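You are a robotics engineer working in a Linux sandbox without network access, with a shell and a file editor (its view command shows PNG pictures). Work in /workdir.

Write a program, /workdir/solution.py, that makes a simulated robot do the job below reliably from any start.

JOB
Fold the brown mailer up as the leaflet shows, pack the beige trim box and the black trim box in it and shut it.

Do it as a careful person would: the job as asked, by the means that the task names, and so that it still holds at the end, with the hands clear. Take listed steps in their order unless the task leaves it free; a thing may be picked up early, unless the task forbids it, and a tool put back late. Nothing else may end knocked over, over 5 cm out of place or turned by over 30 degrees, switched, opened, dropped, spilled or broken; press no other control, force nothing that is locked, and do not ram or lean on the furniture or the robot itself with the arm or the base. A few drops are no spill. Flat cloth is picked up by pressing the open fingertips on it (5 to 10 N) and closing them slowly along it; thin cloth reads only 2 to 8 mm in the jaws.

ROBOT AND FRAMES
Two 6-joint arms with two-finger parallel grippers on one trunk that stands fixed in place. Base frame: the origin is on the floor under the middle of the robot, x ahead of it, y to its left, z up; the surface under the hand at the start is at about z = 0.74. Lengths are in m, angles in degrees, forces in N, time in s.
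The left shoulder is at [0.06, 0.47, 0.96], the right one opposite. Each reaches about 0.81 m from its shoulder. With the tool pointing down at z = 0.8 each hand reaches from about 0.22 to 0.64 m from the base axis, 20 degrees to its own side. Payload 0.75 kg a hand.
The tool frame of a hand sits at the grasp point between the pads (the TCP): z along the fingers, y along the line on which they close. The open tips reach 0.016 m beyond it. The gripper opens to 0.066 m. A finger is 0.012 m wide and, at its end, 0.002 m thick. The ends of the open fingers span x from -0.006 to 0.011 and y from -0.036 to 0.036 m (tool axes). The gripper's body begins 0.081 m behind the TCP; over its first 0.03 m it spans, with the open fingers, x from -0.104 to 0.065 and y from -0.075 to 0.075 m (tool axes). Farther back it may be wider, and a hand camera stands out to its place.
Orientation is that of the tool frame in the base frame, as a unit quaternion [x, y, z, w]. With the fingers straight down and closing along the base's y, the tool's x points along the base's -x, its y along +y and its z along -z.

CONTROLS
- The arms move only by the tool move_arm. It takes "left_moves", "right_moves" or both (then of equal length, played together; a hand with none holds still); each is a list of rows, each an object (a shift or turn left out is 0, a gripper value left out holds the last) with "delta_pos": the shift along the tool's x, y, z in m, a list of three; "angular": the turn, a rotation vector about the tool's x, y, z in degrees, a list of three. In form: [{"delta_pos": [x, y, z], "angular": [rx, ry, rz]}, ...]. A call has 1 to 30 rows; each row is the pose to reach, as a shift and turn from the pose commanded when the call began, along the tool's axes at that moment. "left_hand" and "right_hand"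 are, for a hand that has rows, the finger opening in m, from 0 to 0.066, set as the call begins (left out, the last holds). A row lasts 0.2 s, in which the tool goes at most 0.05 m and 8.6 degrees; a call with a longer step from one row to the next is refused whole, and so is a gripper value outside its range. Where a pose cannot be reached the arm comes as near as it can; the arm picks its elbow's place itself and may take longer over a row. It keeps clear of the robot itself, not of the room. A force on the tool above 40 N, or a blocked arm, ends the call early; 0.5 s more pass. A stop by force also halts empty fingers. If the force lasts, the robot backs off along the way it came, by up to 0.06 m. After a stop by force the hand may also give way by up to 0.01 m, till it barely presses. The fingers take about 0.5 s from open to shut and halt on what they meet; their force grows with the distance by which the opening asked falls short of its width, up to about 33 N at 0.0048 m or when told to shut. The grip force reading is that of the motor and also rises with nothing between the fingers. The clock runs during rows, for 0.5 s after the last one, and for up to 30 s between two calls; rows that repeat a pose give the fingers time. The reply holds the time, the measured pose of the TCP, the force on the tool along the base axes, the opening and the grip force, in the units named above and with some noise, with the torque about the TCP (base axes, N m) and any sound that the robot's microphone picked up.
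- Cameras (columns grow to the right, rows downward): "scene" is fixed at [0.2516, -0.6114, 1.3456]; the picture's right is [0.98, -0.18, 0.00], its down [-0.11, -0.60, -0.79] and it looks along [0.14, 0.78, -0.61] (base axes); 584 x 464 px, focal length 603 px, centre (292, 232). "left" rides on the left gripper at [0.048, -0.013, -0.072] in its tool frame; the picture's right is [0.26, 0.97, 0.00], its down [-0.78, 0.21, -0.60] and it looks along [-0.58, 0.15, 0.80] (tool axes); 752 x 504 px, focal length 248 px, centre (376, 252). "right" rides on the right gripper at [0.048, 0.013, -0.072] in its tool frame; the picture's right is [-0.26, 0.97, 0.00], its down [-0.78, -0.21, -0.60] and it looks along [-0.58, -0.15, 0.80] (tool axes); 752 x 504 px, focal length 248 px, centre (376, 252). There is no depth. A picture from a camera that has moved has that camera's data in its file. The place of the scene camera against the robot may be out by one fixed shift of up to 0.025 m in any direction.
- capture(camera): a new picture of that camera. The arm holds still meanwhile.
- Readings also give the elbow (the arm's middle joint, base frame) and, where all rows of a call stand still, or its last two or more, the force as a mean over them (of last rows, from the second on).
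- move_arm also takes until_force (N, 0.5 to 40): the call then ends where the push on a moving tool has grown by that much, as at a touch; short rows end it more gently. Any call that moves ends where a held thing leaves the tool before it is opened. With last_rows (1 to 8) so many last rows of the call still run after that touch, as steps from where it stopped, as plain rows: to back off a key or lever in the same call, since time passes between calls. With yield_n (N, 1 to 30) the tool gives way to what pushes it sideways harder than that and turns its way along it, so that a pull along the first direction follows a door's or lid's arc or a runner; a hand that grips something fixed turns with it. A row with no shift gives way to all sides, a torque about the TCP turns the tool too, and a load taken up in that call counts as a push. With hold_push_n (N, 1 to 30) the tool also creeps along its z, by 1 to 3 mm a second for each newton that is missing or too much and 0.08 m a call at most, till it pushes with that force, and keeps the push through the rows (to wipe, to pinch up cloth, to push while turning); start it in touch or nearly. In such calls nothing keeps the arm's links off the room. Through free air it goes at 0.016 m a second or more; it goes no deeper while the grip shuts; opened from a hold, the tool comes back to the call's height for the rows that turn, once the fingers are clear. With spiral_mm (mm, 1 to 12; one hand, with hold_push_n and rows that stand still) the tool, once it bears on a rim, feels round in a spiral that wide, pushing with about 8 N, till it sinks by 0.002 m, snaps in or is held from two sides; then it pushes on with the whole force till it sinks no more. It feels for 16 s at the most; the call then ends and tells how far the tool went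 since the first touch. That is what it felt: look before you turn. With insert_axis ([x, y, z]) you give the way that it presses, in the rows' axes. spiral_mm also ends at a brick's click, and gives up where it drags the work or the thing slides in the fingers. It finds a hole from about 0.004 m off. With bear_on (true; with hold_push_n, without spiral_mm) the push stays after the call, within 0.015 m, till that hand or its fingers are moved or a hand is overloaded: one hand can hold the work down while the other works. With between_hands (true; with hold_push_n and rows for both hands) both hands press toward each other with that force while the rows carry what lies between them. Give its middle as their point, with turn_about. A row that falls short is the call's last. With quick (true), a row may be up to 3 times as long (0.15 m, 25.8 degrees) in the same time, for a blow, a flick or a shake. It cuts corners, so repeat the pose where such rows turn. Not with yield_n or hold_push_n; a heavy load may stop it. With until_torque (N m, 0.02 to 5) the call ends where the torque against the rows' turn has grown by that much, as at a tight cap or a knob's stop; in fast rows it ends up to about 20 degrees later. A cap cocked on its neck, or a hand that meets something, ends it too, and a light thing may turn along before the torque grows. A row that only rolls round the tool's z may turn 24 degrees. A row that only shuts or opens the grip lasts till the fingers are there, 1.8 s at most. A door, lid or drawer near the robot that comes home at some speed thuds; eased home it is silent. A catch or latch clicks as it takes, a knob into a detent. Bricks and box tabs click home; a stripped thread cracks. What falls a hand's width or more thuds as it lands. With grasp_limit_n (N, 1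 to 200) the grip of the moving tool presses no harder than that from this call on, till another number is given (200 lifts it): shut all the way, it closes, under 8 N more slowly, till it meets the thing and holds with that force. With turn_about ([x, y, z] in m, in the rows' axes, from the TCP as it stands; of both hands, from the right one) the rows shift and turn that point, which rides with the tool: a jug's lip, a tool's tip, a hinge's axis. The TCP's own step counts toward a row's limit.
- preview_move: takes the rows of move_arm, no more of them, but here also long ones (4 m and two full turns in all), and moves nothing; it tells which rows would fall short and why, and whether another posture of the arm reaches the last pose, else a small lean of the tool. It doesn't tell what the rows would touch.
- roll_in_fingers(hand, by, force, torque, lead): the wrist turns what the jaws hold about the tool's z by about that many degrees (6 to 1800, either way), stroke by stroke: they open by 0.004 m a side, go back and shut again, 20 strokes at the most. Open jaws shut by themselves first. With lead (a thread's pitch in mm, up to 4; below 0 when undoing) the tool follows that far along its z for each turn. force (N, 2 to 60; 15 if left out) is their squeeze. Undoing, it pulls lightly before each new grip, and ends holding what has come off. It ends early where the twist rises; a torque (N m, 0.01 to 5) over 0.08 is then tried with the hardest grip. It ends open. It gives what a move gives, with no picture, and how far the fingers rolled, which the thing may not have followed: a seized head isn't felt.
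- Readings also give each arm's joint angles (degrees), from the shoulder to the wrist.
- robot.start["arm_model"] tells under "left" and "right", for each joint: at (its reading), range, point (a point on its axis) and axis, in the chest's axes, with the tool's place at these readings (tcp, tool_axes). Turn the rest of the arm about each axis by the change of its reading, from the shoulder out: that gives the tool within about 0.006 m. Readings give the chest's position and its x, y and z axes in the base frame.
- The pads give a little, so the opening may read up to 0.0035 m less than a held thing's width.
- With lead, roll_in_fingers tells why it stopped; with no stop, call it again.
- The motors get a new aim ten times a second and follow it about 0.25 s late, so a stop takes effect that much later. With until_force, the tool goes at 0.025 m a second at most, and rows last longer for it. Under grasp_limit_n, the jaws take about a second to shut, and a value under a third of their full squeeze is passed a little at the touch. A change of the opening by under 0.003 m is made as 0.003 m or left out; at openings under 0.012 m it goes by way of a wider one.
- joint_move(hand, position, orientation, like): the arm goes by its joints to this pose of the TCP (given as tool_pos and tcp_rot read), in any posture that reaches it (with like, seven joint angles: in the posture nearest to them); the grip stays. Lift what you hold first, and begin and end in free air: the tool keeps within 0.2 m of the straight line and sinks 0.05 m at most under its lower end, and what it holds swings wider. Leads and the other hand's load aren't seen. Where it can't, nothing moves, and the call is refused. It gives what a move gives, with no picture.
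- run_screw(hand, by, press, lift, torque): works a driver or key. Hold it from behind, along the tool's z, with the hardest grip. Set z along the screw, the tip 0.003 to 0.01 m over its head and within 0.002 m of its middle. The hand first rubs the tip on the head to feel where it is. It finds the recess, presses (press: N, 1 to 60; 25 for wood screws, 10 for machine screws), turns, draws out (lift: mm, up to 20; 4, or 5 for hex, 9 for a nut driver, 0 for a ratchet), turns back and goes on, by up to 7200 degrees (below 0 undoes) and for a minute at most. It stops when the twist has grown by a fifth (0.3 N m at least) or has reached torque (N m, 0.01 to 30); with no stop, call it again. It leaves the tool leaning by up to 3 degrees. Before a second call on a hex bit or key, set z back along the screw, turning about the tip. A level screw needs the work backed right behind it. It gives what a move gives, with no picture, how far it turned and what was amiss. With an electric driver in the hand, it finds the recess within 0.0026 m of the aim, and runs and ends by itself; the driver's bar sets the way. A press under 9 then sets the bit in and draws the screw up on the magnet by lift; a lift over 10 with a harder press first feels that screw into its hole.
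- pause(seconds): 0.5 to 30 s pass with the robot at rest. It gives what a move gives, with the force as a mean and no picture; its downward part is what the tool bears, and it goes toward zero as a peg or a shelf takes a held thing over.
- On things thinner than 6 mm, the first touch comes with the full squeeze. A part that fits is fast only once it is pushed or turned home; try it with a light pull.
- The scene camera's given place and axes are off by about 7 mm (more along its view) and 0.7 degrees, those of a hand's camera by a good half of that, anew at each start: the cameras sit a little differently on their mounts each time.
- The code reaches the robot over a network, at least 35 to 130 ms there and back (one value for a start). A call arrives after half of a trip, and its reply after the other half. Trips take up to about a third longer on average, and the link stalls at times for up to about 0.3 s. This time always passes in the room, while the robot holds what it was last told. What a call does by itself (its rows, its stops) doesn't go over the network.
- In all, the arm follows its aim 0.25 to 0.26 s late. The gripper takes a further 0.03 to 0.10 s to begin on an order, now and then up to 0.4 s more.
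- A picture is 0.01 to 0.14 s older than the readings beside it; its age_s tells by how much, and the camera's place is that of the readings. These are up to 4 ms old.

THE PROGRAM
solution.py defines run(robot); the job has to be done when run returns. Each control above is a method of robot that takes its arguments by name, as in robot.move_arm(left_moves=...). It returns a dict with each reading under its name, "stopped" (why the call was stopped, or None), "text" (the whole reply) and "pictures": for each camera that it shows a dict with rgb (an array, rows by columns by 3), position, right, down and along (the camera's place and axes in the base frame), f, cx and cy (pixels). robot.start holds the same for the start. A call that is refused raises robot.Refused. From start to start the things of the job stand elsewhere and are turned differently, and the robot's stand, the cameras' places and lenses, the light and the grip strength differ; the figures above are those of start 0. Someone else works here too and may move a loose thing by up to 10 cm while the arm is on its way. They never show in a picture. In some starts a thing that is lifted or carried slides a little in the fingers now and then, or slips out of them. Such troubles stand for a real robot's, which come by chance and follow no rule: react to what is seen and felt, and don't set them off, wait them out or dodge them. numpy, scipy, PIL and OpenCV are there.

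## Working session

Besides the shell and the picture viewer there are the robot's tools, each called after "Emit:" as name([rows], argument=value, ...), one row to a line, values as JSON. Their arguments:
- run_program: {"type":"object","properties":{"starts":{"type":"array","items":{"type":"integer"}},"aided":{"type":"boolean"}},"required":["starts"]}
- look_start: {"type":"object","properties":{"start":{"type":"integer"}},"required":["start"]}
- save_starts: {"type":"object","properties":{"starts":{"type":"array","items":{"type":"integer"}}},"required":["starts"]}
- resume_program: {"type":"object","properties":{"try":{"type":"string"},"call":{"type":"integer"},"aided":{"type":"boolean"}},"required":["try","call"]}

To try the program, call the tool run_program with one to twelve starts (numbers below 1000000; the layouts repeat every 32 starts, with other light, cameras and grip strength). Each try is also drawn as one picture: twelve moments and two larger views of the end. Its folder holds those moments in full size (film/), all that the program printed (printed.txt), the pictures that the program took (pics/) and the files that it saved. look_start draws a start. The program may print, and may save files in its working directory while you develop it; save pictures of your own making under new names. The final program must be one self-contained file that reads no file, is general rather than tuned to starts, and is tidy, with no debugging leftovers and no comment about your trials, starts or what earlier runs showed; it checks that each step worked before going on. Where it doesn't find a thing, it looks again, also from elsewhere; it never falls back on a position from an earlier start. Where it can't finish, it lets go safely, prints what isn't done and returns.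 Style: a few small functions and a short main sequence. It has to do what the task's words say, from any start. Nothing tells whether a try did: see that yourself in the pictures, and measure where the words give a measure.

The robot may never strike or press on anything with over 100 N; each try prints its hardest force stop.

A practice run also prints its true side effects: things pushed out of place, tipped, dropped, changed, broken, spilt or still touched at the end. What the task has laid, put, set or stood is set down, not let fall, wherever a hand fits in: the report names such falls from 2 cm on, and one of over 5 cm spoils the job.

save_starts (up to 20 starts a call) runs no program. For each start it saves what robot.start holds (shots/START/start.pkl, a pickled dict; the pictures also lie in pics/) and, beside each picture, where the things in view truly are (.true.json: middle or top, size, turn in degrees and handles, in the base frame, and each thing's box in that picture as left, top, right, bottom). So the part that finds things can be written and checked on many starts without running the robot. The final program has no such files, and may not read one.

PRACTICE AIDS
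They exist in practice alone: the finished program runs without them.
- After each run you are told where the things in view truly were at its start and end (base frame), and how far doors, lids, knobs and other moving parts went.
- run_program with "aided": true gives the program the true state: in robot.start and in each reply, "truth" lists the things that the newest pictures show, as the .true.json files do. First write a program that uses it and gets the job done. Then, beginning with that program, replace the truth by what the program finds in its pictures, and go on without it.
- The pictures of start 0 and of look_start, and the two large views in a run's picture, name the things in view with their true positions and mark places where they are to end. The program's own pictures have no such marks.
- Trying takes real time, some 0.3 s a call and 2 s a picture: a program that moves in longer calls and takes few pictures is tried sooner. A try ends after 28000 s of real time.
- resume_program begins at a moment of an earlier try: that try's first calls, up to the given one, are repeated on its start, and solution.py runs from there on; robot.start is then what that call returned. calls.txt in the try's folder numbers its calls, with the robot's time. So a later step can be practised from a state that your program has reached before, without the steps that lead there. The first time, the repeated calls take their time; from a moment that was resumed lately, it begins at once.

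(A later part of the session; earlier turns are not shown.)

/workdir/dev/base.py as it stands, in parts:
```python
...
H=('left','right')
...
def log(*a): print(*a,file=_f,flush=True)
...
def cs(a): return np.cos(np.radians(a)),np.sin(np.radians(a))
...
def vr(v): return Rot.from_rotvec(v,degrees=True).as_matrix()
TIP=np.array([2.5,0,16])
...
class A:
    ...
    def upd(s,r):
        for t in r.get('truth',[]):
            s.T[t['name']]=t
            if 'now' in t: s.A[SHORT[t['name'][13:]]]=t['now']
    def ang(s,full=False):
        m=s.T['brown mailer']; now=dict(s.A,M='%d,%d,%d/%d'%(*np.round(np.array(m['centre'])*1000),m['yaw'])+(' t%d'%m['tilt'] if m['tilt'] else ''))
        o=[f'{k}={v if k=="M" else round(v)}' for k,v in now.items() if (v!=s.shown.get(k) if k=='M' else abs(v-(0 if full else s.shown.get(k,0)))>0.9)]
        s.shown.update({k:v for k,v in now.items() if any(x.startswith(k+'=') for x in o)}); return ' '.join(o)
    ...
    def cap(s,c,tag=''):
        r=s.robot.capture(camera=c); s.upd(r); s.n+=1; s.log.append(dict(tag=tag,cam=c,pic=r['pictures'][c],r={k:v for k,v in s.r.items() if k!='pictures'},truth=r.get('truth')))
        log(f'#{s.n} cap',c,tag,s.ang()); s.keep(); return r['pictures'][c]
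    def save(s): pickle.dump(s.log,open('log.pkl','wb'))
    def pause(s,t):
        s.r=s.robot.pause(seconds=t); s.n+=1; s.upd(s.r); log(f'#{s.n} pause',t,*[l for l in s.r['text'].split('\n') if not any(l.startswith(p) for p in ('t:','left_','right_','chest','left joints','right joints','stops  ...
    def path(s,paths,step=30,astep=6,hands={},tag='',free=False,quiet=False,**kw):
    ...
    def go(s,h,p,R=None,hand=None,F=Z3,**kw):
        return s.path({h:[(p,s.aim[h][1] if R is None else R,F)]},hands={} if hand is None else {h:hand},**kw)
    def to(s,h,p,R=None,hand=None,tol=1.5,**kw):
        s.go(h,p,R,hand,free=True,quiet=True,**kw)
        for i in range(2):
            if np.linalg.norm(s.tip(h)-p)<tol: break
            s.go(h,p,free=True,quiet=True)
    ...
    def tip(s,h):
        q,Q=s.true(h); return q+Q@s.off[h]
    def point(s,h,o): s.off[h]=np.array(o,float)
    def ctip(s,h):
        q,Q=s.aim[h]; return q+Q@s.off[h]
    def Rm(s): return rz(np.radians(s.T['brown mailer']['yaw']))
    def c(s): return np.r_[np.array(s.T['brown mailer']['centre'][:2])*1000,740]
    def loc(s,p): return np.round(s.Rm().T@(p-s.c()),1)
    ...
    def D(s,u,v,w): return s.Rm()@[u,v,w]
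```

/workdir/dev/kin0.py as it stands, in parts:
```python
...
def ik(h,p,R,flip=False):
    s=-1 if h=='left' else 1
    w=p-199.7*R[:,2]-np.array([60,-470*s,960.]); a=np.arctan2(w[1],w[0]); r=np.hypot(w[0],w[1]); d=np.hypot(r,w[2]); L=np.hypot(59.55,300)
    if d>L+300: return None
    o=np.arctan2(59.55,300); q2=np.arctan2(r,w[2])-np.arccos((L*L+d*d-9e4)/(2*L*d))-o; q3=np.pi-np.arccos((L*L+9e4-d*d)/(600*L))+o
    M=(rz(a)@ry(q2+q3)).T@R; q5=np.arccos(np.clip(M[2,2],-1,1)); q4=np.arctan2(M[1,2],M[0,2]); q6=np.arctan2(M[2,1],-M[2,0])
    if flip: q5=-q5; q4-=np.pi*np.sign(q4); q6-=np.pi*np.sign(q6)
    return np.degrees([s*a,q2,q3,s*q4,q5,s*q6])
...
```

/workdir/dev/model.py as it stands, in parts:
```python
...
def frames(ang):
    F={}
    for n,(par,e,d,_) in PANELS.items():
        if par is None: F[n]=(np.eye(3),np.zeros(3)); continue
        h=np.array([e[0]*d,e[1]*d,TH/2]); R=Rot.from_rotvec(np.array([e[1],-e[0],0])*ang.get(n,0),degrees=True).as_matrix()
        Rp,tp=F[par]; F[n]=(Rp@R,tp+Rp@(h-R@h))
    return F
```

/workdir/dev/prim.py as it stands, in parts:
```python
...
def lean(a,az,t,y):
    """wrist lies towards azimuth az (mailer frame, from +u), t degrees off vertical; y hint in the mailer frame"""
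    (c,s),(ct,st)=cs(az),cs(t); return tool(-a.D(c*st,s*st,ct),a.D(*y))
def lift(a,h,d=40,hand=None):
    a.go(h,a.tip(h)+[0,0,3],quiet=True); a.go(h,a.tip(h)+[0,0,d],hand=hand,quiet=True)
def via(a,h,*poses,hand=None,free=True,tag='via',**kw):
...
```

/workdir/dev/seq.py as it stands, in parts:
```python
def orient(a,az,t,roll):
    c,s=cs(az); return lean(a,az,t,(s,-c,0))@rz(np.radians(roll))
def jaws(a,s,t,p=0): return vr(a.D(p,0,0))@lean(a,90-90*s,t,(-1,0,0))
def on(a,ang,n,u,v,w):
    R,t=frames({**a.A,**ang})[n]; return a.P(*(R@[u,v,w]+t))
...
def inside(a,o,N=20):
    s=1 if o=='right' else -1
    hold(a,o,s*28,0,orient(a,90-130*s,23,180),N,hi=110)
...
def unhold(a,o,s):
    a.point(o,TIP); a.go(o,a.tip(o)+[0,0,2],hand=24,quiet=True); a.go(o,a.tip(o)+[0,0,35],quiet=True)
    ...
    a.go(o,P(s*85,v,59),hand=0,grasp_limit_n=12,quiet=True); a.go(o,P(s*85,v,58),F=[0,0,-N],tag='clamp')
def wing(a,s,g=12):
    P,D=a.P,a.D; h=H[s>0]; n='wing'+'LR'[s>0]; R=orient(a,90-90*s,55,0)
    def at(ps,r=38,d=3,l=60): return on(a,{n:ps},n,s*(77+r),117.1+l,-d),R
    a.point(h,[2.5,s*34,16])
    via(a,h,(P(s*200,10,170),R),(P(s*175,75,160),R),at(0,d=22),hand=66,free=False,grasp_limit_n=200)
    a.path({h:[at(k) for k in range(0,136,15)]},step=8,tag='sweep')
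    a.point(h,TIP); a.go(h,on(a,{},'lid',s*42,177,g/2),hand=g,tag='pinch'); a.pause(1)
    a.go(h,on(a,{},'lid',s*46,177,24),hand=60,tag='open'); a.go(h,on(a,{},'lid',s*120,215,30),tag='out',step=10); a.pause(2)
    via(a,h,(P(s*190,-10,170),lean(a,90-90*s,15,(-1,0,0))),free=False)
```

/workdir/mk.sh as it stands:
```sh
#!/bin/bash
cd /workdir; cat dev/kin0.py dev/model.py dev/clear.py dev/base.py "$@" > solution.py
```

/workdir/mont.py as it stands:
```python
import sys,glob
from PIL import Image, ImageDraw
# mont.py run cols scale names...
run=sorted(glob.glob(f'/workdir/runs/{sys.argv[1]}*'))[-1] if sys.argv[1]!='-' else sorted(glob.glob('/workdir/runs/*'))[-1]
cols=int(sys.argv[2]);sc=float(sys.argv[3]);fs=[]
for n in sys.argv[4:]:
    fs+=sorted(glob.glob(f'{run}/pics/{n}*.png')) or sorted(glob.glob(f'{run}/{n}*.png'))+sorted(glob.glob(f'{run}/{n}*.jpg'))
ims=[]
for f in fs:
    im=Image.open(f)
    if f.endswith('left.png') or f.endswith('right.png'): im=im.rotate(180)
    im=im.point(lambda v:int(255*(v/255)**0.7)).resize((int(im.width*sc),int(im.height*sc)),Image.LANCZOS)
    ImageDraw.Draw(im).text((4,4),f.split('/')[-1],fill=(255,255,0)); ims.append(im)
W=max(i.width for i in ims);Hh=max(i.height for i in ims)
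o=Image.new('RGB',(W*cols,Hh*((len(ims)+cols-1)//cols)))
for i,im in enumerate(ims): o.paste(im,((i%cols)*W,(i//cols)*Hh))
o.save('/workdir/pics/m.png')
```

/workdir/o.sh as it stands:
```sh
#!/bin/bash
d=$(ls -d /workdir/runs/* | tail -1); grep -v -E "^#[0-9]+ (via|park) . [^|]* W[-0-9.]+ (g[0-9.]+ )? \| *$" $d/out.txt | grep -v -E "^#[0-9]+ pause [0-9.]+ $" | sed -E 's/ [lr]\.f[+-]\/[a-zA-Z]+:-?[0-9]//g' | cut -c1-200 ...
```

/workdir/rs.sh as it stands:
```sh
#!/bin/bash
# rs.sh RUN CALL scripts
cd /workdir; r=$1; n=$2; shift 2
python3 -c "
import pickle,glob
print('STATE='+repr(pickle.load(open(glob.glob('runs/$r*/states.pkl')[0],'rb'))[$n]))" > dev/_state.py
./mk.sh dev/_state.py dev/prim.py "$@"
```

Emit:
resume_program(try="066_start18", call=380, aided=true)

```text
start 18: the program ran to its end; ended at 789 s after 33 calls; force stops 0; side effects: none; picture: runs/067_start18/film.png
truly, at the start (base frame, m): brown mailer middle [0.35, 0.003, 0.741], turned -99.0 degrees; trim box middle [0.355, -0.294, 0.75], turned -82.0 degrees; brown mailer inside top [0.354, 0.003, 0.743], turned -99.0 degrees; trim box middle [0.471, -0.305, 0.75], turned 148.0 degrees; brown mailer front wall middle [0.265, 0.017, 0.741], turned to 0.0 degrees (shut 90.0, open 0.0); brown mailer back wall middle [0.434, -0.01, 0.741], turned to -0.0 degrees (shut 90.0, open 0.0); brown mailer left outer wall middle [0.368, 0.122, 0.741], turned to -0.0 degrees (shut 90.0, open 0.0); brown mailer right outer wall middle [0.331, -0.115, 0.741], turned to -0.0 degrees (shut 90.0, open 0.0); brown mailer left front ear middle [0.283, 0.124, 0.741], turned to -0.0 degrees (shut 90.0, open 0.0); brown mailer left back ear middle [0.449, 0.098, 0.741], turned to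 0.0 degrees (shut 90.0, open 0.0); brown mailer right front ear middle [0.25, -0.091, 0.741], turned to -0.0 degrees (shut 90.0, open 0.0); brown mailer right back ear middle [0.416, -0.117, 0.741], turned to 0.0 degrees (shut 90.0, open 0.0); brown mailer left wall top middle [0.373, 0.156, 0.741], turned to 0.0 degrees (shut 90.0, open 0.0); brown mailer right wall top middle [0.326, -0.15, 0.741], turned to 0.0 degrees (shut 90.0, open 0.0); brown mailer lid middle [0.517, -0.023, 0.741], turned to -0.0 degrees (shut 90.0, open 0.0); brown mailer left inner wall middle [0.379, 0.19, 0.741], turned to 0.0 degrees (shut 90.0, open 0.0)
truly, at the end (base frame, m): brown mailer middle [0.287, 0.135, 0.741], turned -16.0 degrees; trim box middle [0.355, -0.294, 0.75], turned -82.0 degrees; brown mailer inside top [0.288, 0.139, 0.743], turned -16.0 degrees; trim box middle [0.471, -0.305, 0.75], turned 148.0 degrees; brown mailer front wall middle [0.272, 0.083, 0.773], turned to 89.4 degrees (shut 90.0, open 0.0); brown mailer right inner wall middle [0.365, 0.114, 0.775], turned to 98.9 degrees (shut 90.0, open 0.0); brown mailer right outer wall middle [0.372, 0.112, 0.773], turned to 89.6 degrees (shut 90.0, open 0.0); brown mailer right wall top middle [0.369, 0.113, 0.805], turned to 80.4 degrees (shut 90.0, open 0.0); brown mailer left lid wing middle [0.203, 0.209, 0.857], turned to 6.4 degrees (shut 90.0, open 0.0); brown mailer right back ear middle [0.377, 0.141, 0.771], turned to 89.5 degrees (shut 90.0, open 0.0); brown mailer left inner wall middle [0.208, 0.158, 0.775], turned to 99.7 degrees (shut 90.0, open 0.0); brown mailer left wall top middle [0.205, 0.158, 0.805], turned to 80.5 degrees (shut 90.0, open 0.0); brown mailer back wall middle [0.301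, 0.187, 0.773], turned to 91.0 degrees (shut 90.0, open 0.0); brown mailer left outer wall middle [0.201, 0.159, 0.773], turned to 89.7 degrees (shut 90.0, open 0.0); brown mailer lid middle [0.3, 0.185, 0.857], turned to 0.9 degrees (shut 90.0, open 0.0); brown mailer right lid wing middle [0.397, 0.158, 0.857], turned to 0.3 degrees (shut 90.0, open 0.0)
truly, parts that move: brown mailer front wall turns from 90 (shut) to 0 (open) degrees: 0 at the start, 0 to 89.4 on the way, 89.4 at the end; brown mailer back wall turns from 90 (shut) to 0 (open) degrees: -0 at the start, -0 to 91.2 on the way, 91 at the end; brown mailer left outer wall turns from 90 (shut) to 0 (open) degrees: -0 at the start, -0 to 90.4 on the way, 89.7 at the end; brown mailer right outer wall turns from 90 (shut) to 0 (open) degrees: -0 at the start, -0 to 90.4 on the way, 89.6 at the end; brown mailer left front ear turns from 90 (shut) to 0 (open) degrees: -0 at the start, -0 to 90 on the way, 89.5 at the end; brown mailer left back ear turns from 90 (shut) to 0 (open) degrees: 0 at the start, 0 to 0 on the way, 0 at the end; brown mailer right front ear turns from 90 (shut) to 0 (open) degrees: -0 at the start, -0 to 90.1 on the way, 89.5 at the end; brown mailer right back ear turns from 90 (shut) to 0 (open) degrees: 0 at the start, 0 to 90.1 on the way, 89.5 at the end
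```

```bash
cd /workdir; ./o.sh 70
```

```text
#381 more l (-92 -1 51) e(-5 -4 -7) F(4 3 11) W-0.3 g11.7 q(24 15 20) front=89 back=88 outerL=90 outerR=90 fearL=90 bearL=90 fearR=90 bearR=90 topL=80 topR=80 innerL=100 innerR=99 wingR=-1 M=353,110,7
#382 via r (172 -5 133) e(1 0 -7) F(-8 6 -2) W-0.6 g29.9 back=89 M=347,110,761/-89 t12 | 
#383 via r (182 -13 163) e(1 -2 -6) F(-6 6 -2) W-0.4 g65.9 M=346,110,761/-90 t13 | 
#384 via r (114 82 119) e(1 -2 -5) F(6 -7 3) W0.1 g65.9 M=345,110,761/-90 t13 | 
#385 sweep r (56 26 121) e(2 -1 -4) F(7 -6 2) W0.5 M=345,111,761/-90 t13 | 
#386 pinch r (43 54 119) e(2 0 -5) F(6 -4 3) W0.6 g11.8 M=344,111,761/-91 t13 | 
#388 open r (48 33 114) e(2 -1 -10) F(-8 7 -5) W0.1 g60.1  | 
#389 out r (120 26 157) e(0 -3 -6) F(-6 5 -4) W-0.6 g60.1 wingR=0 M=343,111,762/-91 t13 | 
#390 pause 2 M=342,111,762/-92 t13
#399 clamp r (100 -39 19) e(15 -19 -39) F(0 -0 2) W0.6 M=343,126,747/-92 t3 | 
#402 via l (-172 -19 141) e(-1 1 1) F(1 -1 -5) W-2.5 g24.0 M=343,128,741/-91 | 
#405 sweep l (-38 67 124) e(-3 1 -0) F(-5 -6 2) W0.3 back=90 lid=2 wingL=8 M=315,130,741/-75 | 
#406 pinch l (-26 66 124) e(-3 2 -0) F(3 7 -4) W1.1 g15.5 M=299,134,742/-65 | 
#407 pause 1 M=298,134,741/-65
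#408 open l (-25 59 125) e(-0 7 2) F(5 5 -2) W3.1 g59.5 lid=7 M=280,135,747/-50 t6 |
#409 out l (-87 73 156) e(-3 1 -1) F(5 -1 -4) W-2.9 g59.8 lid=1 wingL=6 M=283,149,741/-9 | 
#411 via l (-188 -21 172) e(7 -0 2) F(-1 6 -0) W-1.6 g59.8 q(-14 63 -178) M=287,135,741/-16 | 
#412 cap left  
#413 cap scene  
```

```bash
cd /workdir; cat >> dev/seq.py <<'EOF'
def flipped(a,p): return vr(a.D(p,0,0))@lean(a,0,0,(1,0,0))
def inside2(a,o,u,v=-3,N=20):
    P=a.P; s=1 if o=='right' else -1; a.point(o,TIP); R=flipped(a,15)
    via(a,o,(P(s*170,-60,150),lean(a,90-90*s,10,(0,-s,0))),(P(s*150,-50,130),R),(P(u,v-22,100),R),hand=0,free=False,grasp_limit_n=200)
    a.to(o,P(u,v,14)); a.go(o,P(u,v,2),step=3,quiet=True); a.go(o,P(u,v,5),F=[0,0,-N],tag='press')
def outside(a,o):
    P=a.P; s=1 if o=='right' else -1; a.point(o,TIP); p=a.loc(a.tip(o))
    a.go(o,a.tip(o)+[0,0,3],quiet=True); a.go(o,P(p[0],p[1]-22,100),quiet=True); a.go(o,P(s*150,-50,130),quiet=True)
    via(a,o,(P(s*170,-60,150),lean(a,90-90*s,10,(0,-s,0))),(P(s*190,-20,140),lean(a,90-90*s,10,(-1,0,0))),free=False)
EOF
cat > dev/r.py <<'EOF'
def run(robot):
    a=A(robot); P,D=a.P,a.D
    unhold(a,'left',-1); via(a,'left',(P(-170,-20,140),lean(a,180,15,(-1,0,0))),free=False)
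    via(a,'right',(P(150,-40,140),lean(a,0,15,(-1,0,0))),free=False); inside(a,'right')
    wing(a,-1,16); a.cap('scene')
    a.go('right',a.tip('right')+[0,0,3],quiet=True); a.go('right',P(50,-20,110),quiet=True); via(a,'right',(P(170,-40,150),orient(a,-40,23,180)),(P(190,-20,140),lean(a,0,10,(-1,0,0))),free=False)
    inside2(a,'left',-25); wing(a,1,12); outside(a,'left')
    a.cap('left'); a.cap('scene')
    a.save()
EOF
./rs.sh 066 380 dev/seq.py dev/r.py
```

```text
(no output)
```

Emit:
resume_program(try="066_start18", call=380, aided=true)

```text
start 18: the program ran to its end; ended at 848 s after 52 calls; force stops 0; side effects: none; picture: runs/068_start18/film.png
truly, at the start (base frame, m): brown mailer middle [0.35, 0.003, 0.741], turned -99.0 degrees; trim box middle [0.355, -0.294, 0.75], turned -82.0 degrees; brown mailer inside top [0.354, 0.003, 0.743], turned -99.0 degrees; trim box middle [0.471, -0.305, 0.75], turned 148.0 degrees; brown mailer front wall middle [0.265, 0.017, 0.741], turned to 0.0 degrees (shut 90.0, open 0.0); brown mailer back wall middle [0.434, -0.01, 0.741], turned to -0.0 degrees (shut 90.0, open 0.0); brown mailer left outer wall middle [0.368, 0.122, 0.741], turned to -0.0 degrees (shut 90.0, open 0.0); brown mailer right outer wall middle [0.331, -0.115, 0.741], turned to -0.0 degrees (shut 90.0, open 0.0); brown mailer left front ear middle [0.283, 0.124, 0.741], turned to -0.0 degrees (shut 90.0, open 0.0); brown mailer left back ear middle [0.449, 0.098, 0.741], turned to 0.0 degrees (shut 90.0, open 0.0); brown mailer right front ear middle [0.25, -0.091, 0.741], turned to -0.0 degrees (shut 90.0, open 0.0); brown mailer right back ear middle [0.416, -0.117, 0.741], turned to 0.0 degrees (shut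 90.0, open 0.0); brown mailer left wall top middle [0.373, 0.156, 0.741], turned to 0.0 degrees (shut 90.0, open 0.0); brown mailer right wall top middle [0.326, -0.15, 0.741], turned to 0.0 degrees (shut 90.0, open 0.0); brown mailer lid middle [0.517, -0.023, 0.741], turned to -0.0 degrees (shut 90.0, open 0.0); brown mailer left inner wall middle [0.379, 0.19, 0.741], turned to 0.0 degrees (shut 90.0, open 0.0)
truly, at the end (base frame, m): brown mailer middle [0.33, 0.094, 0.741], turned -106.0 degrees; trim box middle [0.355, -0.294, 0.75], turned -82.0 degrees; brown mailer inside top [0.334, 0.093, 0.743], turned -106.0 degrees; trim box middle [0.471, -0.305, 0.75], turned 148.0 degrees; brown mailer left lid wing middle [0.373, 0.164, 0.853], turned to 84.1 degrees (shut 90.0, open 0.0); brown mailer right lid wing middle [0.343, -0.014, 0.856], turned to 8.4 degrees (shut 90.0, open 0.0); brown mailer left wall top middle [0.353, 0.176, 0.805], turned to 82.3 degrees (shut 90.0, open 0.0); brown mailer left outer wall middle [0.354, 0.179, 0.773], turned to 89.7 degrees (shut 90.0, open 0.0); brown mailer right wall top middle [0.307, 0.012, 0.805], turned to 80.9 degrees (shut 90.0, open 0.0); brown mailer left inner wall middle [0.352, 0.173, 0.774], turned to 98.0 degrees (shut 90.0, open 0.0); brown mailer left back ear middle [0.381, 0.168, 0.771], turned to 89.5 degrees (shut 90.0, open 0.0); brown mailer right outer wall middle [0.306, 0.009, 0.773], turned to 89.6 degrees (shut 90.0, open 0.0); brown mailer right inner wall middle [0.308, 0.016, 0.775], turned to 98.4 degrees (shut 90.0, open 0.0); brown mailer right back ear middle [0.336, 0.004, 0.771], turned to 89.5 degrees (shut 90.0, open 0.0); brown mailer tuck flap middle [0.362, 0.085, 0.936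], turned to -0.5 degrees (shut 90.0, open 0.0); brown mailer lid middle [0.373, 0.082, 0.856], turned to 7.9 degrees (shut 90.0, open 0.0)
truly, parts that move: brown mailer front wall turns from 90 (shut) to 0 (open) degrees: 0 at the start, 0 to 89.6 on the way, 89.1 at the end; brown mailer back wall turns from 90 (shut) to 0 (open) degrees: -0 at the start, -0 to 91.2 on the way, 90.9 at the end; brown mailer left outer wall turns from 90 (shut) to 0 (open) degrees: -0 at the start, -0 to 89.7 on the way, 89.7 at the end; brown mailer right outer wall turns from 90 (shut) to 0 (open) degrees: -0 at the start, -0 to 89.6 on the way, 89.6 at the end; brown mailer left front ear turns from 90 (shut) to 0 (open) degrees: -0 at the start, -0 to 89.5 on the way, 89.5 at the end; brown mailer left back ear turns from 90 (shut) to 0 (open) degrees: 0 at the start, 0 to 89.5 on the way, 89.5 at the end; brown mailer right front ear turns from 90 (shut) to 0 (open) degrees: -0 at the start, -0 to 89.5 on the way, 89.5 at the end; brown mailer right back ear turns from 90 (shut) to 0 (open) degrees: 0 at the start, 0 to 89.5 on the way, 89.5 at the end
```

```bash
cd /workdir; ./o.sh 70
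```

```text
#383 via l (-173 -17 141) e(-3 3 1) F(4 4 -2) W-1.6 g23.6 front=89 back=89 outerL=90 outerR=90 fearL=90 bearL=90 fearR=90 bearR=90 topL=80 topR=80 innerL=100 innerR=99 wingR=-1 M=353,112,741/-86 | 
#385 via r (89 -5 120) e(3 4 -2) F(9 -5 1) W1.1 g0.0 q(-9 47 -167)  | 
#386 via r (30 4 108) e(1 4 -2) F(11 -6 0) W0.6 g0.0 q(-9 47 -167)  | 
#392 press r (23 2 1) e(-3 0 -2) F(-8 3 23) W-0.5 q(-10 34 -166) M=352,106,741/-86 | 
#395 sweep l (-58 28 123) e(-5 1 -1) F(-4 -6 2) W0.8 back=90 lid=-3 wingL=128 M=351,106,741/-86 |
#396 pinch l (-48 52 122) e(-6 2 -3) F(-0 8 -4) W1.7 g15.9 wingL=157 |
#397 pause 1 lid=-2
#398 open l (-51 35 123) e(-5 1 -2) F(3 7 -4) W1.2 g60.3 lid=-1 wingL=107 |
#399 out l (-121 25 161) e(-1 -3 -2) F(3 6 -4) W-1.8 g60.2 wingL=87 | 
#403 cap scene  
#406 via r (183 -30 140) e(1 -2 -4) F(5 -5 -0) W-0.6 M=350,100,741/-86 | 
#415 press l (-26 -1 4) e(-0 2 -1) F(3 1 18) W-0.7 M=350,99,741/-86 | 
#417 via r (117 77 119) e(1 -2 -5) F(5 -6 3) W0.4 g66.0 M=350,100,741/-86 | 
#418 sweep r (67 46 122) e(15 18 -3) F(11 -4 3) W5.3 g65.4 lid=11 wingL=85 wingR=20 M=349,100,741/-87 | l.rail/wingL:-1
#419 pinch r (55 58 113) e(13 20 -8) F(-5 13 -3) W4.8 g11.0 lid=13 wingR=19 M=347,100,741/-88 | l.rail/wingL:-0 l.cam/lid:2
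#421 open r (46 66 116) e(8 31 -0) F(-8 13 -3) W6.4 g58.6 topL=82 lid=22 innerL=99 wingL=82 wingR=8 M=336,97,741/-99 | l.rail/wingL:-0 l.d405/trunk:24 l.cam/lid:-1 l.rail/r.f+:21
#422 out r (116 10 138) e(0 1 -5) F(-6 4 -3) W-0.0 g60.3 lid=9 wingL=84 wingR=9 M=329,94,741/-106 | l.d405/trunk:21
#424 via r (168 -43 147) e(2 1 -3) F(1 1 -4) W0.9 g60.2 lid=8 | l.d405/trunk:22
#425 via r (192 -10 166) e(2 0 -4) F(-1 0 -4) W0.4 g60.2  | l.d405/trunk:22
#429 via l (-188 -24 141) e(0 -1 -0) F(-1 -6 0) W-1.3 wingR=8 M=330,94,741/-106 | 
#431 cap left  
#432 cap scene  
```

```bash
cd /workdir; cat > dev/r.py <<'EOF'
def run(robot):
    a=A(robot); P,D=a.P,a.D; s=1;h='right'; n='wingR'; R=orient(a,90-90*s,55,0)
    def at(ps,r=38,d=3,l=60): return on(a,{n:ps,'lid':0},n,s*(77+r),117.1+l,-d),R
    for k in range(0,76,12):
        a.path({h:[at(k)]},step=8,tag=f'sweep {k}')
        if k in (24,72): a.cap(h)
    a.cap('scene'); a.cap('left')
    a.save()
EOF
./rs.sh 068 417 dev/seq.py dev/r.py
```

```text
(no output)
```

Emit:
resume_program(try="068_start18", call=417, aided=true)

```text
start 18: the program ran to its end; ended at 818 s after 11 calls; force stops 0; side effects: ml box is still touched; ml box right dust is still touched; picture: runs/069_start18/film.png
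truly, at the start (base frame, m): brown mailer middle [0.35, 0.003, 0.741], turned -99.0 degrees; trim box middle [0.355, -0.294, 0.75], turned -82.0 degrees; brown mailer inside top [0.354, 0.003, 0.743], turned -99.0 degrees; trim box middle [0.471, -0.305, 0.75], turned 148.0 degrees; brown mailer front wall middle [0.265, 0.017, 0.741], turned to 0.0 degrees (shut 90.0, open 0.0); brown mailer back wall middle [0.434, -0.01, 0.741], turned to -0.0 degrees (shut 90.0, open 0.0); brown mailer left outer wall middle [0.368, 0.122, 0.741], turned to -0.0 degrees (shut 90.0, open 0.0); brown mailer right outer wall middle [0.331, -0.115, 0.741], turned to -0.0 degrees (shut 90.0, open 0.0); brown mailer left front ear middle [0.283, 0.124, 0.741], turned to -0.0 degrees (shut 90.0, open 0.0); brown mailer left back ear middle [0.449, 0.098, 0.741], turned to 0.0 degrees (shut 90.0, open 0.0); brown mailer right front ear middle [0.25, -0.091, 0.741], turned to -0.0 degrees (shut 90.0, open 0.0); brown mailer right back ear middle [0.416, -0.117, 0.741], turned to 0.0 degrees (shut 90.0, open 0.0); brown mailer left wall top middle [0.373, 0.156, 0.741], turned to 0.0 degrees (shut 90.0, open 0.0); brown mailer right wall top middle [0.326, -0.15, 0.741], turned to 0.0 degrees (shut 90.0, open 0.0); brown mailer lid middle [0.517, -0.023, 0.741], turned to -0.0 degrees (shut 90.0, open 0.0); brown mailer left inner wall middle [0.379, 0.19, 0.741], turned to 0.0 degrees (shut 90.0, open 0.0)
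truly, at the end (base frame, m): brown mailer middle [0.35, 0.1, 0.741], turned -86.0 degrees; trim box middle [0.355, -0.294, 0.75], turned -82.0 degrees; brown mailer inside top [0.354, 0.1, 0.743], turned -86.0 degrees; trim box middle [0.471, -0.305, 0.75], turned 148.0 degrees; brown mailer right lid wing middle [0.386, 0.009, 0.854], turned to 46.0 degrees (shut 90.0, open 0.0); brown mailer front wall middle [0.296, 0.096, 0.773], turned to 89.4 degrees (shut 90.0, open 0.0); brown mailer left inner wall middle [0.344, 0.181, 0.775], turned to 99.7 degrees (shut 90.0, open 0.0); brown mailer left outer wall middle [0.343, 0.188, 0.773], turned to 89.7 degrees (shut 90.0, open 0.0); brown mailer back wall middle [0.403, 0.104, 0.773], turned to 91.2 degrees (shut 90.0, open 0.0); brown mailer left back ear middle [0.373, 0.187, 0.771], turned to 89.5 degrees (shut 90.0, open 0.0); brown mailer left wall top middle [0.344, 0.184, 0.805], turned to 80.4 degrees (shut 90.0, open 0.0); brown mailer right wall top middle [0.356, 0.015, 0.805], turned to 80.9 degrees (shut 90.0, open 0.0); brown mailer right back ear middle [0.386, 0.017, 0.771], turned to 89.5 degrees (shut 90.0, open 0.0); brown mailer right inner wall middle [0.356, 0.018, 0.775], turned to 98.4 degrees (shut 90.0, open 0.0); brown mailer left lid wing middle [0.367, 0.179, 0.853], turned to 86.8 degrees (shut 90.0, open 0.0); brown mailer right front ear middle [0.326, 0.012, 0.772], turned to 89.5 degrees (shut 90.0, open 0.0)
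truly, parts that move: brown mailer front wall turns from 90 (shut) to 0 (open) degrees: 0 at the start, 0 to 89.6 on the way, 89.4 at the end; brown mailer back wall turns from 90 (shut) to 0 (open) degrees: -0 at the start, -0 to 91.2 on the way, 91.2 at the end; brown mailer left outer wall turns from 90 (shut) to 0 (open) degrees: -0 at the start, -0 to 89.7 on the way, 89.7 at the end; brown mailer right outer wall turns from 90 (shut) to 0 (open) degrees: -0 at the start, -0 to 89.6 on the way, 89.6 at the end; brown mailer left front ear turns from 90 (shut) to 0 (open) degrees: -0 at the start, -0 to 89.5 on the way, 89.5 at the end; brown mailer left back ear turns from 90 (shut) to 0 (open) degrees: 0 at the start, 0 to 89.5 on the way, 89.5 at the end; brown mailer right front ear turns from 90 (shut) to 0 (open) degrees: -0 at the start, -0 to 89.5 on the way, 89.5 at the end; brown mailer right back ear turns from 90 (shut) to 0 (open) degrees: 0 at the start, 0 to 89.5 on the way, 89.5 at the end
```

```bash
cd /workdir; ./o.sh 70; python3 mont.py - 2 0.9 4 5; ls runs/069*/pics
```

```text
#418 sweep 0 r (119 61 114) e(4 2 -10) F(-5 9 -4) W1.3 front=89 back=90 outerL=90 outerR=90 fearL=90 bearL=90 fearR=90 bearR=90 topL=80 topR=81 lid=-1 innerL=100 wingL=87 innerR=98 wingR=5 M=350,100,7
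#419 sweep 12 r (119 52 114) e(4 2 -11) F(-6 10 -5) W1.3 wingR=8 |
#420 sweep 24 r (119 47 114) e(6 5 -10) F(-5 10 -5) W2.1 back=91 wingR=12 |
#421 cap right  
#422 sweep 36 r (118 39 113) e(8 6 -11) F(-3 10 -6) W2.8 wingR=18 |
#423 sweep 48 r (114 35 115) e(8 9 -9) F(-5 10 -4) W3.4 wingR=23 |
#424 sweep 60 r (110 32 115) e(11 11 -8) F(-2 10 -4) W4.0 wingR=29 |
#425 sweep 72 r (103 26 116) e(10 9 -8) F(5 -0 -2) W3.7 wingR=45 |
#426 cap right  
#427 cap scene  
#428 cap left  
492_right.json
492_right.png
497_right.json
497_right.png
498_scene.json
498_scene.png
499_left.json
499_left.png
```

View /workdir/pics/m.png

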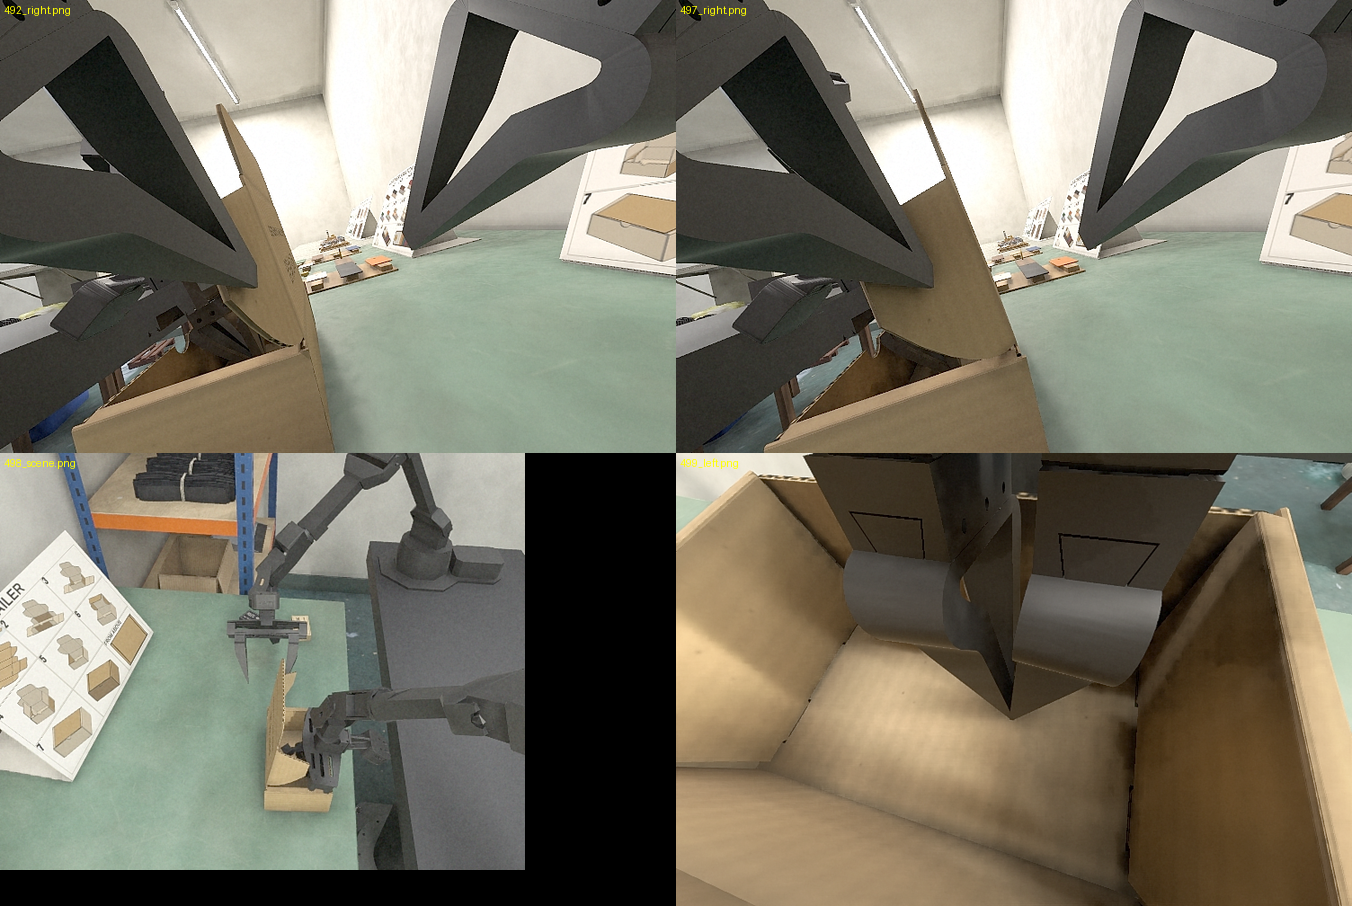

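```bash
cd /workdir; python3 - <<'EOF'
s=open('dev/seq.py').read()
i=s.index('def wing(a'); j=s.index('def flipped')
s=s[:i]+'''def wing(a,s,g=12,start=True):
    P,D=a.P,a.D; h=H[s>0]; n='wing'+'LR'[s>0]; R=orient(a,90-90*s,55,0)
    def at(ps,d=3,N=0):
        k=min(ps/90,1); return on(a,{n:ps,'lid':0},n,s*(77+44-6*k),117.1+44+18*k,-d),R,a.Rm()@frames({**a.A,n:ps})[n][0][:,2]*N
    a.point(h,[2.5,s*34,16])
    if start: via(a,h,(P(s*200,10,170),R),(P(s*175,75,160),R),at(0,d=22)[:2],hand=66,free=False,grasp_limit_n=200)
    a.to(h,at(0,d=16)[0])
    a.path({h:[at(k,N=2) for k in range(0,61,15)]},step=5,tag='sweep')
    a.path({h:[at(k,N=2) for k in range(75,136,15)]},step=8,tag='sweep')
    a.point(h,TIP); a.go(h,on(a,{},'lid',s*42,177,g/2),hand=g,tag='pinch'); a.pause(1)
    a.go(h,on(a,{},'lid',s*46,177,24),hand=60,tag='open'); a.go(h,on(a,{},'lid',s*120,215,30),tag='out',step=10); a.pause(2)
    via(a,h,(P(s*190,-10,170),lean(a,90-90*s,15,(-1,0,0))),free=False)
'''+s[j:]+'''def slide(a,x,y,yaw=-90):
    P=a.P; h='right'; a.point(h,TIP); R=jaws(a,1,2,25)
    via(a,h,(P(120,-30,130),R),(P(85,-22,85),R),hand=24,free=False); a.to(h,P(85,-22,75)); a.go(h,P(85,-22,35),quiet=True)
    a.go(h,P(85,-22,35),hand=0,grasp_limit_n=15,tag='grip'); Q=vr([0,0,yaw-a.T['brown mailer']['yaw']])
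    a.go(h,np.array([x,y,740])+Q@(P(85,-22,35)-a.c()),Q@R,tag='slide',step=15)
    a.go(h,a.ctip(h),hand=24,tag='open'); a.go(h,a.ctip(h)+[0,0,50]+a.D(0,-20,0),tag='up'); a.go(h,P(150,-40,130),quiet=True)
def pack(a,b,u):
    P=a.P; h='right'; a.point(h,TIP); c=np.r_[np.array(b['centre'][:2])*1000,745]
    def grasp(yaw): return vr([0,0,yaw-90-a.T['brown mailer']['yaw']])@flipped(a,13)
    Rs=[grasp(b['yaw']+k) for k in (0,180)]
    R=min(Rs,key=lambda R:abs(ik(h,c-R@TIP,R)[5]+60))
    via(a,h,(c+[0,0,90],R),hand=66,free=False,grasp_limit_n=200); a.to(h,c+[0,0,30]); a.go(h,c,step=8,tag='down')
    a.go(h,c,hand=0,grasp_limit_n=8,tag='grip'); a.go(h,c+[0,0,110],tag='lift')
    R=flipped(a,13); via(a,h,(P(160,-40,125),R),(P(u,-22,100),R),tag='carry'); a.to(h,P(u,-6,60)); a.to(h,P(u,5,25)); a.go(h,P(u,6,7),step=4,tag='set')
    a.go(h,a.ctip(h),hand=47,tag='open'); a.path({h:[(P(u,2,40),R),(P(u,-22,100),R),(P(160,-40,125),R)]},tag='out')
'''
open('dev/seq.py','w').write(s)
s=open('dev/base.py').read()
s=s.replace("            s.T[t['name']]=t\n","            s.T[t['name']]=t\n            if t['name']=='trim box': s.boxes=[b for b in r['truth'] if b['name']=='trim box']\n")
open('dev/base.py','w').write(s)
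EOF
cat > dev/r.py <<'EOF'
def run(robot):
    a=A(robot); P,D=a.P,a.D
    wing(a,1,10,False); outside(a,'left'); slide(a,390,25)
    for b,u in ((dict(centre=[.355,-.294],yaw=-82),-25),(dict(centre=[.471,-.305],yaw=148),25)): pack(a,b,u); log([(b['centre'],b['yaw']) for b in a.boxes])
    a.cap('right'); a.cap('scene')
    a.save()
EOF
./rs.sh 068 417 dev/seq.py dev/r.py
```

```text
(no output)
```

Emit:
resume_program(try="068_start18", call=417, aided=true)

```text
start 18: the program ran to its end; ended at 926 s after 59 calls; force stops 0; side effects: none; picture: runs/070_start18/film.png
truly, at the start (base frame, m): brown mailer middle [0.35, 0.003, 0.741], turned -99.0 degrees; trim box middle [0.355, -0.294, 0.75], turned -82.0 degrees; brown mailer inside top [0.354, 0.003, 0.743], turned -99.0 degrees; trim box middle [0.471, -0.305, 0.75], turned 148.0 degrees; brown mailer front wall middle [0.265, 0.017, 0.741], turned to 0.0 degrees (shut 90.0, open 0.0); brown mailer back wall middle [0.434, -0.01, 0.741], turned to -0.0 degrees (shut 90.0, open 0.0); brown mailer left outer wall middle [0.368, 0.122, 0.741], turned to -0.0 degrees (shut 90.0, open 0.0); brown mailer right outer wall middle [0.331, -0.115, 0.741], turned to -0.0 degrees (shut 90.0, open 0.0); brown mailer left front ear middle [0.283, 0.124, 0.741], turned to -0.0 degrees (shut 90.0, open 0.0); brown mailer left back ear middle [0.449, 0.098, 0.741], turned to 0.0 degrees (shut 90.0, open 0.0); brown mailer right front ear middle [0.25, -0.091, 0.741], turned to -0.0 degrees (shut 90.0, open 0.0); brown mailer right back ear middle [0.416, -0.117, 0.741], turned to 0.0 degrees (shut 90.0, open 0.0); brown mailer left wall top middle [0.373, 0.156, 0.741], turned to 0.0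 degrees (shut 90.0, open 0.0); brown mailer right wall top middle [0.326, -0.15, 0.741], turned to 0.0 degrees (shut 90.0, open 0.0); brown mailer lid middle [0.517, -0.023, 0.741], turned to -0.0 degrees (shut 90.0, open 0.0); brown mailer left inner wall middle [0.379, 0.19, 0.741], turned to 0.0 degrees (shut 90.0, open 0.0)
truly, at the end (base frame, m): brown mailer middle [0.405, 0.03, 0.741], turned -94.0 degrees; trim box middle [0.409, 0.06, 0.753], turned 2.0 degrees; brown mailer inside top [0.409, 0.03, 0.743], turned -94.0 degrees; trim box middle [0.409, 0.008, 0.753], turned 176.0 degrees; brown mailer right lid wing middle [0.437, -0.07, 0.856], turned to 21.8 degrees (shut 90.0, open 0.0); brown mailer right wall top middle [0.399, -0.055, 0.805], turned to 81.3 degrees (shut 90.0, open 0.0); brown mailer right front ear middle [0.369, -0.052, 0.772], turned to 89.5 degrees (shut 90.0, open 0.0); brown mailer right outer wall middle [0.399, -0.058, 0.773], turned to 89.6 degrees (shut 90.0, open 0.0); brown mailer right inner wall middle [0.399, -0.051, 0.775], turned to 98.0 degrees (shut 90.0, open 0.0); brown mailer right back ear middle [0.429, -0.056, 0.771], turned to 89.5 degrees (shut 90.0, open 0.0); brown mailer lid middle [0.452, 0.027, 0.857], turned to 6.3 degrees (shut 90.0, open 0.0); brown mailer tuck flap middle [0.442, 0.028, 0.936], turned to -0.5 degrees (shut 90.0, open 0.0); brown mailer front wall middle [0.35, 0.034, 0.773], turned to 89.4 degrees (shut 90.0, open 0.0); brown mailer left lid wing middle [0.434, 0.109, 0.854], turned to 82.5 degrees (shut 90.0, open 0.0); brown mailer left wall top middle [0.41, 0.115, 0.805], turned to 82.9 degrees (shut 90.0, open 0.0); leather swatch middle [0.323, 0.44, 0.758], turned -90.0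 degrees
truly, parts that move: brown mailer front wall turns from 90 (shut) to 0 (open) degrees: 0 at the start, 0 to 89.4 on the way, 89.4 at the end; brown mailer back wall turns from 90 (shut) to 0 (open) degrees: -0 at the start, -0 to 91.2 on the way, 90.6 at the end; brown mailer left outer wall turns from 90 (shut) to 0 (open) degrees: -0 at the start, -0 to 89.7 on the way, 89.6 at the end; brown mailer right outer wall turns from 90 (shut) to 0 (open) degrees: -0 at the start, -0 to 89.7 on the way, 89.6 at the end; brown mailer left front ear turns from 90 (shut) to 0 (open) degrees: -0 at the start, -0 to -0 on the way, -0 at the end; brown mailer left back ear turns from 90 (shut) to 0 (open) degrees: 0 at the start, 0 to 89.5 on the way, 89.5 at the end; brown mailer right front ear turns from 90 (shut) to 0 (open) degrees: -0 at the start, -0 to 89.5 on the way, 89.5 at the end; brown mailer right back ear turns from 90 (shut) to 0 (open) degrees: 0 at the start, 0 to 89.5 on the way, 89.5 at the end
```

```bash
cd /workdir; ./o.sh 70
```

```text
#421 sweep r (107 32 122) e(6 10 1) F(-3 12 -6) W4.9 front=89 back=91 outerL=90 outerR=90 fearL=90 bearL=90 fearR=90 bearR=90 topL=80 topR=81 lid=10 innerL=100 wingL=87 innerR=98 wingR=24 M=350,100,74
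#422 sweep r (66 46 138) e(13 23 12) F(10 -3 3) W5.3 g65.4 wingR=23 M=349,100,741/-86 | l.rail/wingL:-0
#423 pinch r (51 57 130) e(10 19 7) F(-6 12 -4) W4.2 g9.1 lid=11 wingL=86 M=349,100,741/-87 | l.rail/wingL:0
#424 pause 1 M=348,100,741/-87
#425 open r (47 65 130) e(8 31 12) F(-8 13 -3) W6.2 g59.0 lid=21 wingL=81 M=339,98,741/-97 | l.rail/wingL:-1 l.cam/lid:-1 l.rail/r.f+:25
#426 out r (114 3 151) e(-2 -1 6) F(-7 3 -4) W-0.9 g60.4 topL=83 lid=6 innerL=97 wingL=83 M=334,95,741/-102 | l.d405/trunk:23
#428 via r (164 -39 158) e(-0 3 6) F(-1 2 -4) W1.0 g60.4 lid=8 | l.d405/trunk:23
#429 via r (189 -7 177) e(-1 3 7) F(-1 1 -4) W1.0 g60.4  | l.d405/trunk:23
#433 via l (-188 -24 142) e(0 -0 1) F(-1 -7 -0) W-1.3 M=335,95,741/-102 | 
#440 grip r (85 -21 33) e(2 1 -2) F(-3 -1 4) W0.1 g8.8 M=333,94,743/-101 t1 |
#441 slide r (86 -22 35) e(-2 -1 -0) F(-8 3 -4) W-0.9 g8.7 M=389,28,744/-90 t2 |
#442 open r (87 -23 34) e(-1 -2 -1) F(-8 3 -4) W-0.9 g23.7 M=389,28,741/-90 |
#443 up r (89 -40 82) e(1 0 -3) F(-5 3 -4) W0.7 g23.7  | 
#449 down r (321 -32 4) e(-1 2 -1) F(1 -1 2) W-0.6  | 
#450 grip r (322 -32 4) e(-0 2 -1) F(-1 0 3) W-0.2 g41.2  | 
#451 lift r (323 -33 113) e(1 1 -2) F(-0 0 -5) W-0.2 g41.2  | 
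#452 carry r (5 -13 107) e(4 2 -3) F(12 -7 0) W0.3 g41.2 wingR=22 | 
#453 carry r (-21 -19 97) e(4 3 -3) F(15 -6 -0) W0.3 g41.2  | 
#456 set r (-22 4 8) e(1 0 1) F(8 -5 2) W-0.4 g41.2 lid=7 M=401,30,741/-94 | r.rail/wingL:-1 r.cam/lid:0
#457 open r (-22 4 7) e(1 1 0) F(17 -7 3) W-0.4 g47.2  | r.rail/wingL:-0 r.cam/lid:1
#458 out r (160 -37 123) e(-0 1 -2) F(-8 3 -2) W-0.5 g47.2 M=402,30,741/-95 | 
[([0.407, 0.056, 0.753], 0.0), ([0.471, -0.305, 0.75], 148.0)]
#463 down r (326 99 8) e(-2 1 3) F(1 -0 3) W0.2  | 
#464 grip r (326 98 7) e(-2 0 2) F(1 -2 3) W0.2 g41.2  | 
#465 lift r (326 97 114) e(-2 -1 -1) F(-1 -0 -4) W-0.2 g41.2  | 
#466 carry r (28 -18 104) e(3 4 4) F(13 -5 -0) W0.9 g41.2  | 
#472 set r (23 6 13) e(-2 1 6) F(12 -6 8) W-0.7 g41.2 M=404,30,741/-94 | r.cam/lid:0
#473 open r (24 7 12) e(-2 1 5) F(12 -6 5) W-0.5 g46.9 M=404,31,741/-94 | r.cam/lid:-1
#474 out r (159 -40 125) e(0 1 0) F(-8 3 -2) W-0.4 g47.2 M=405,30,741/-94 | 
[([0.409, 0.06, 0.753], 2.0), ([0.409, 0.008, 0.753], 176.0)]
#475 cap right  
#476 cap scene  
```

```bash
cd /workdir; cat >> dev/seq.py <<'EOF'
def mast(a,o,N=8):
    P=a.P; s=1 if o=='right' else -1; a.point(o,TIP); R=orient(a,90-90*s,25,0); p=on(a,{},'tuck',s*28,262,1.3)
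    via(a,o,(P(s*190,-20,220),lean(a,90-90*s,15,(-1,0,0))),(p+a.D(s*40,0,55),R),hand=50,free=False,grasp_limit_n=200); a.to(o,p+a.D(s*12,0,30)); a.go(o,p,quiet=True)
    a.go(o,p,hand=0,grasp_limit_n=20,tag='mast'); a.go(o,P(s*28,58,207),F=[0,0,-N],tag='mast')
def unmast(a,o):
    P=a.P; s=1 if o=='right' else -1
    a.go(o,P(s*28,54,209),quiet=True); a.go(o,a.ctip(o),hand=50,tag='unmast'); a.go(o,P(s*70,54,265),quiet=True)
    via(a,o,(P(s*190,-20,220),lean(a,90-90*s,15,(-1,0,0))),free=False)
def lidpt(a,lam,om,u,r=35,d=3):
    (c,s),(c2,s2)=cs(lam),cs(om); return a.P(u,54.1-104.6*s-r*s2+d*c2,64.3+104.6*c+r*c2+d*s2)
def shut(a,s=1,u=30):
    P,D=a.P,a.D; o,h=H[s>0],H[s<0]; a.point(h,TIP); a.point(o,TIP)
    R=orient(a,90-90*s,45,0); via(a,o,(P(s*110,-5,100),R),hand=0,free=False,grasp_limit_n=200); a.to(o,P(s*86,-5,76)); a.go(o,P(s*86,-5,70),step=3,quiet=True); a.go(o,P(s*86,-5,71),F=[0,0,-10],tag='hold')
    def at(lam,om,p,r=38,d=4,N=0): c,sn=cs(om); return lidpt(a,lam,om,s*u,r,d),jaws(a,-s,12,p),D(0,-c*N,-sn*N)
    via(a,h,(P(-s*100,40,270),jaws(a,-s,12,0)),(P(s*u,85,250),jaws(a,-s,12,0)),hand=0,free=False); a.to(h,at(0,0,0,d=24)[0])
    for k in (((0,0,0,38,12),(15,15,0,38,8),(30,30,0)),((45,45,0),(60,60,0)),((75,75,0),(88,90,5)),((87,110,10,38,4,2),(86,130,15,38,4,2)),((84,150,20,36,5,2),(80,158,22,35,6,2)),((70,161,22,35,6,2),(60,161,22,35,6,2)),((48,158,22,35,6,2),(50,165,22,35,6,2)),((58,171,22,35,6,2),(66,175,22,35,6,2))):
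        a.path({h:[at(*x) for x in k]},step=8,tag=str(k[-1][:2]))
    a.cap(h)
    a.go(h,a.ctip(h)+D(0,-15,10),tag='off'); a.path({h:[(P(0,-65,135),jaws(a,-s,12,10)),(P(0,-30,130),jaws(a,-s,12,0))]},tag='over')
    a.path({h:[(P(0,-32,95),jaws(a,-s,12,0)),(P(0,-40,70),jaws(a,-s,12,0))]},step=5,tag='down'); a.go(h,P(0,-40,67),F=[0,0,-6],tag='press'); a.pause(1)
    lift(a,h); lift(a,o); a.pause(5); a.cap(h); a.cap(o); a.cap('scene'); log(a.ang(True))
EOF
cat > dev/r.py <<'EOF'
def run(robot):
    a=A(robot); P,D=a.P,a.D
    via(a,'right',(P(170,-60,150),lean(a,0,10,(0,-1,0))),(P(190,-20,140),lean(a,0,10,(-1,0,0))),free=False)
    mast(a,'left'); wing(a,1,10); unmast(a,'left')
    mast(a,'right'); wing(a,-1,8); unmast(a,'right'); a.cap('scene')
    shut(a)
    a.save()
EOF
./rs.sh 070 476 dev/seq.py dev/r.py
```

```text
(no output)
```

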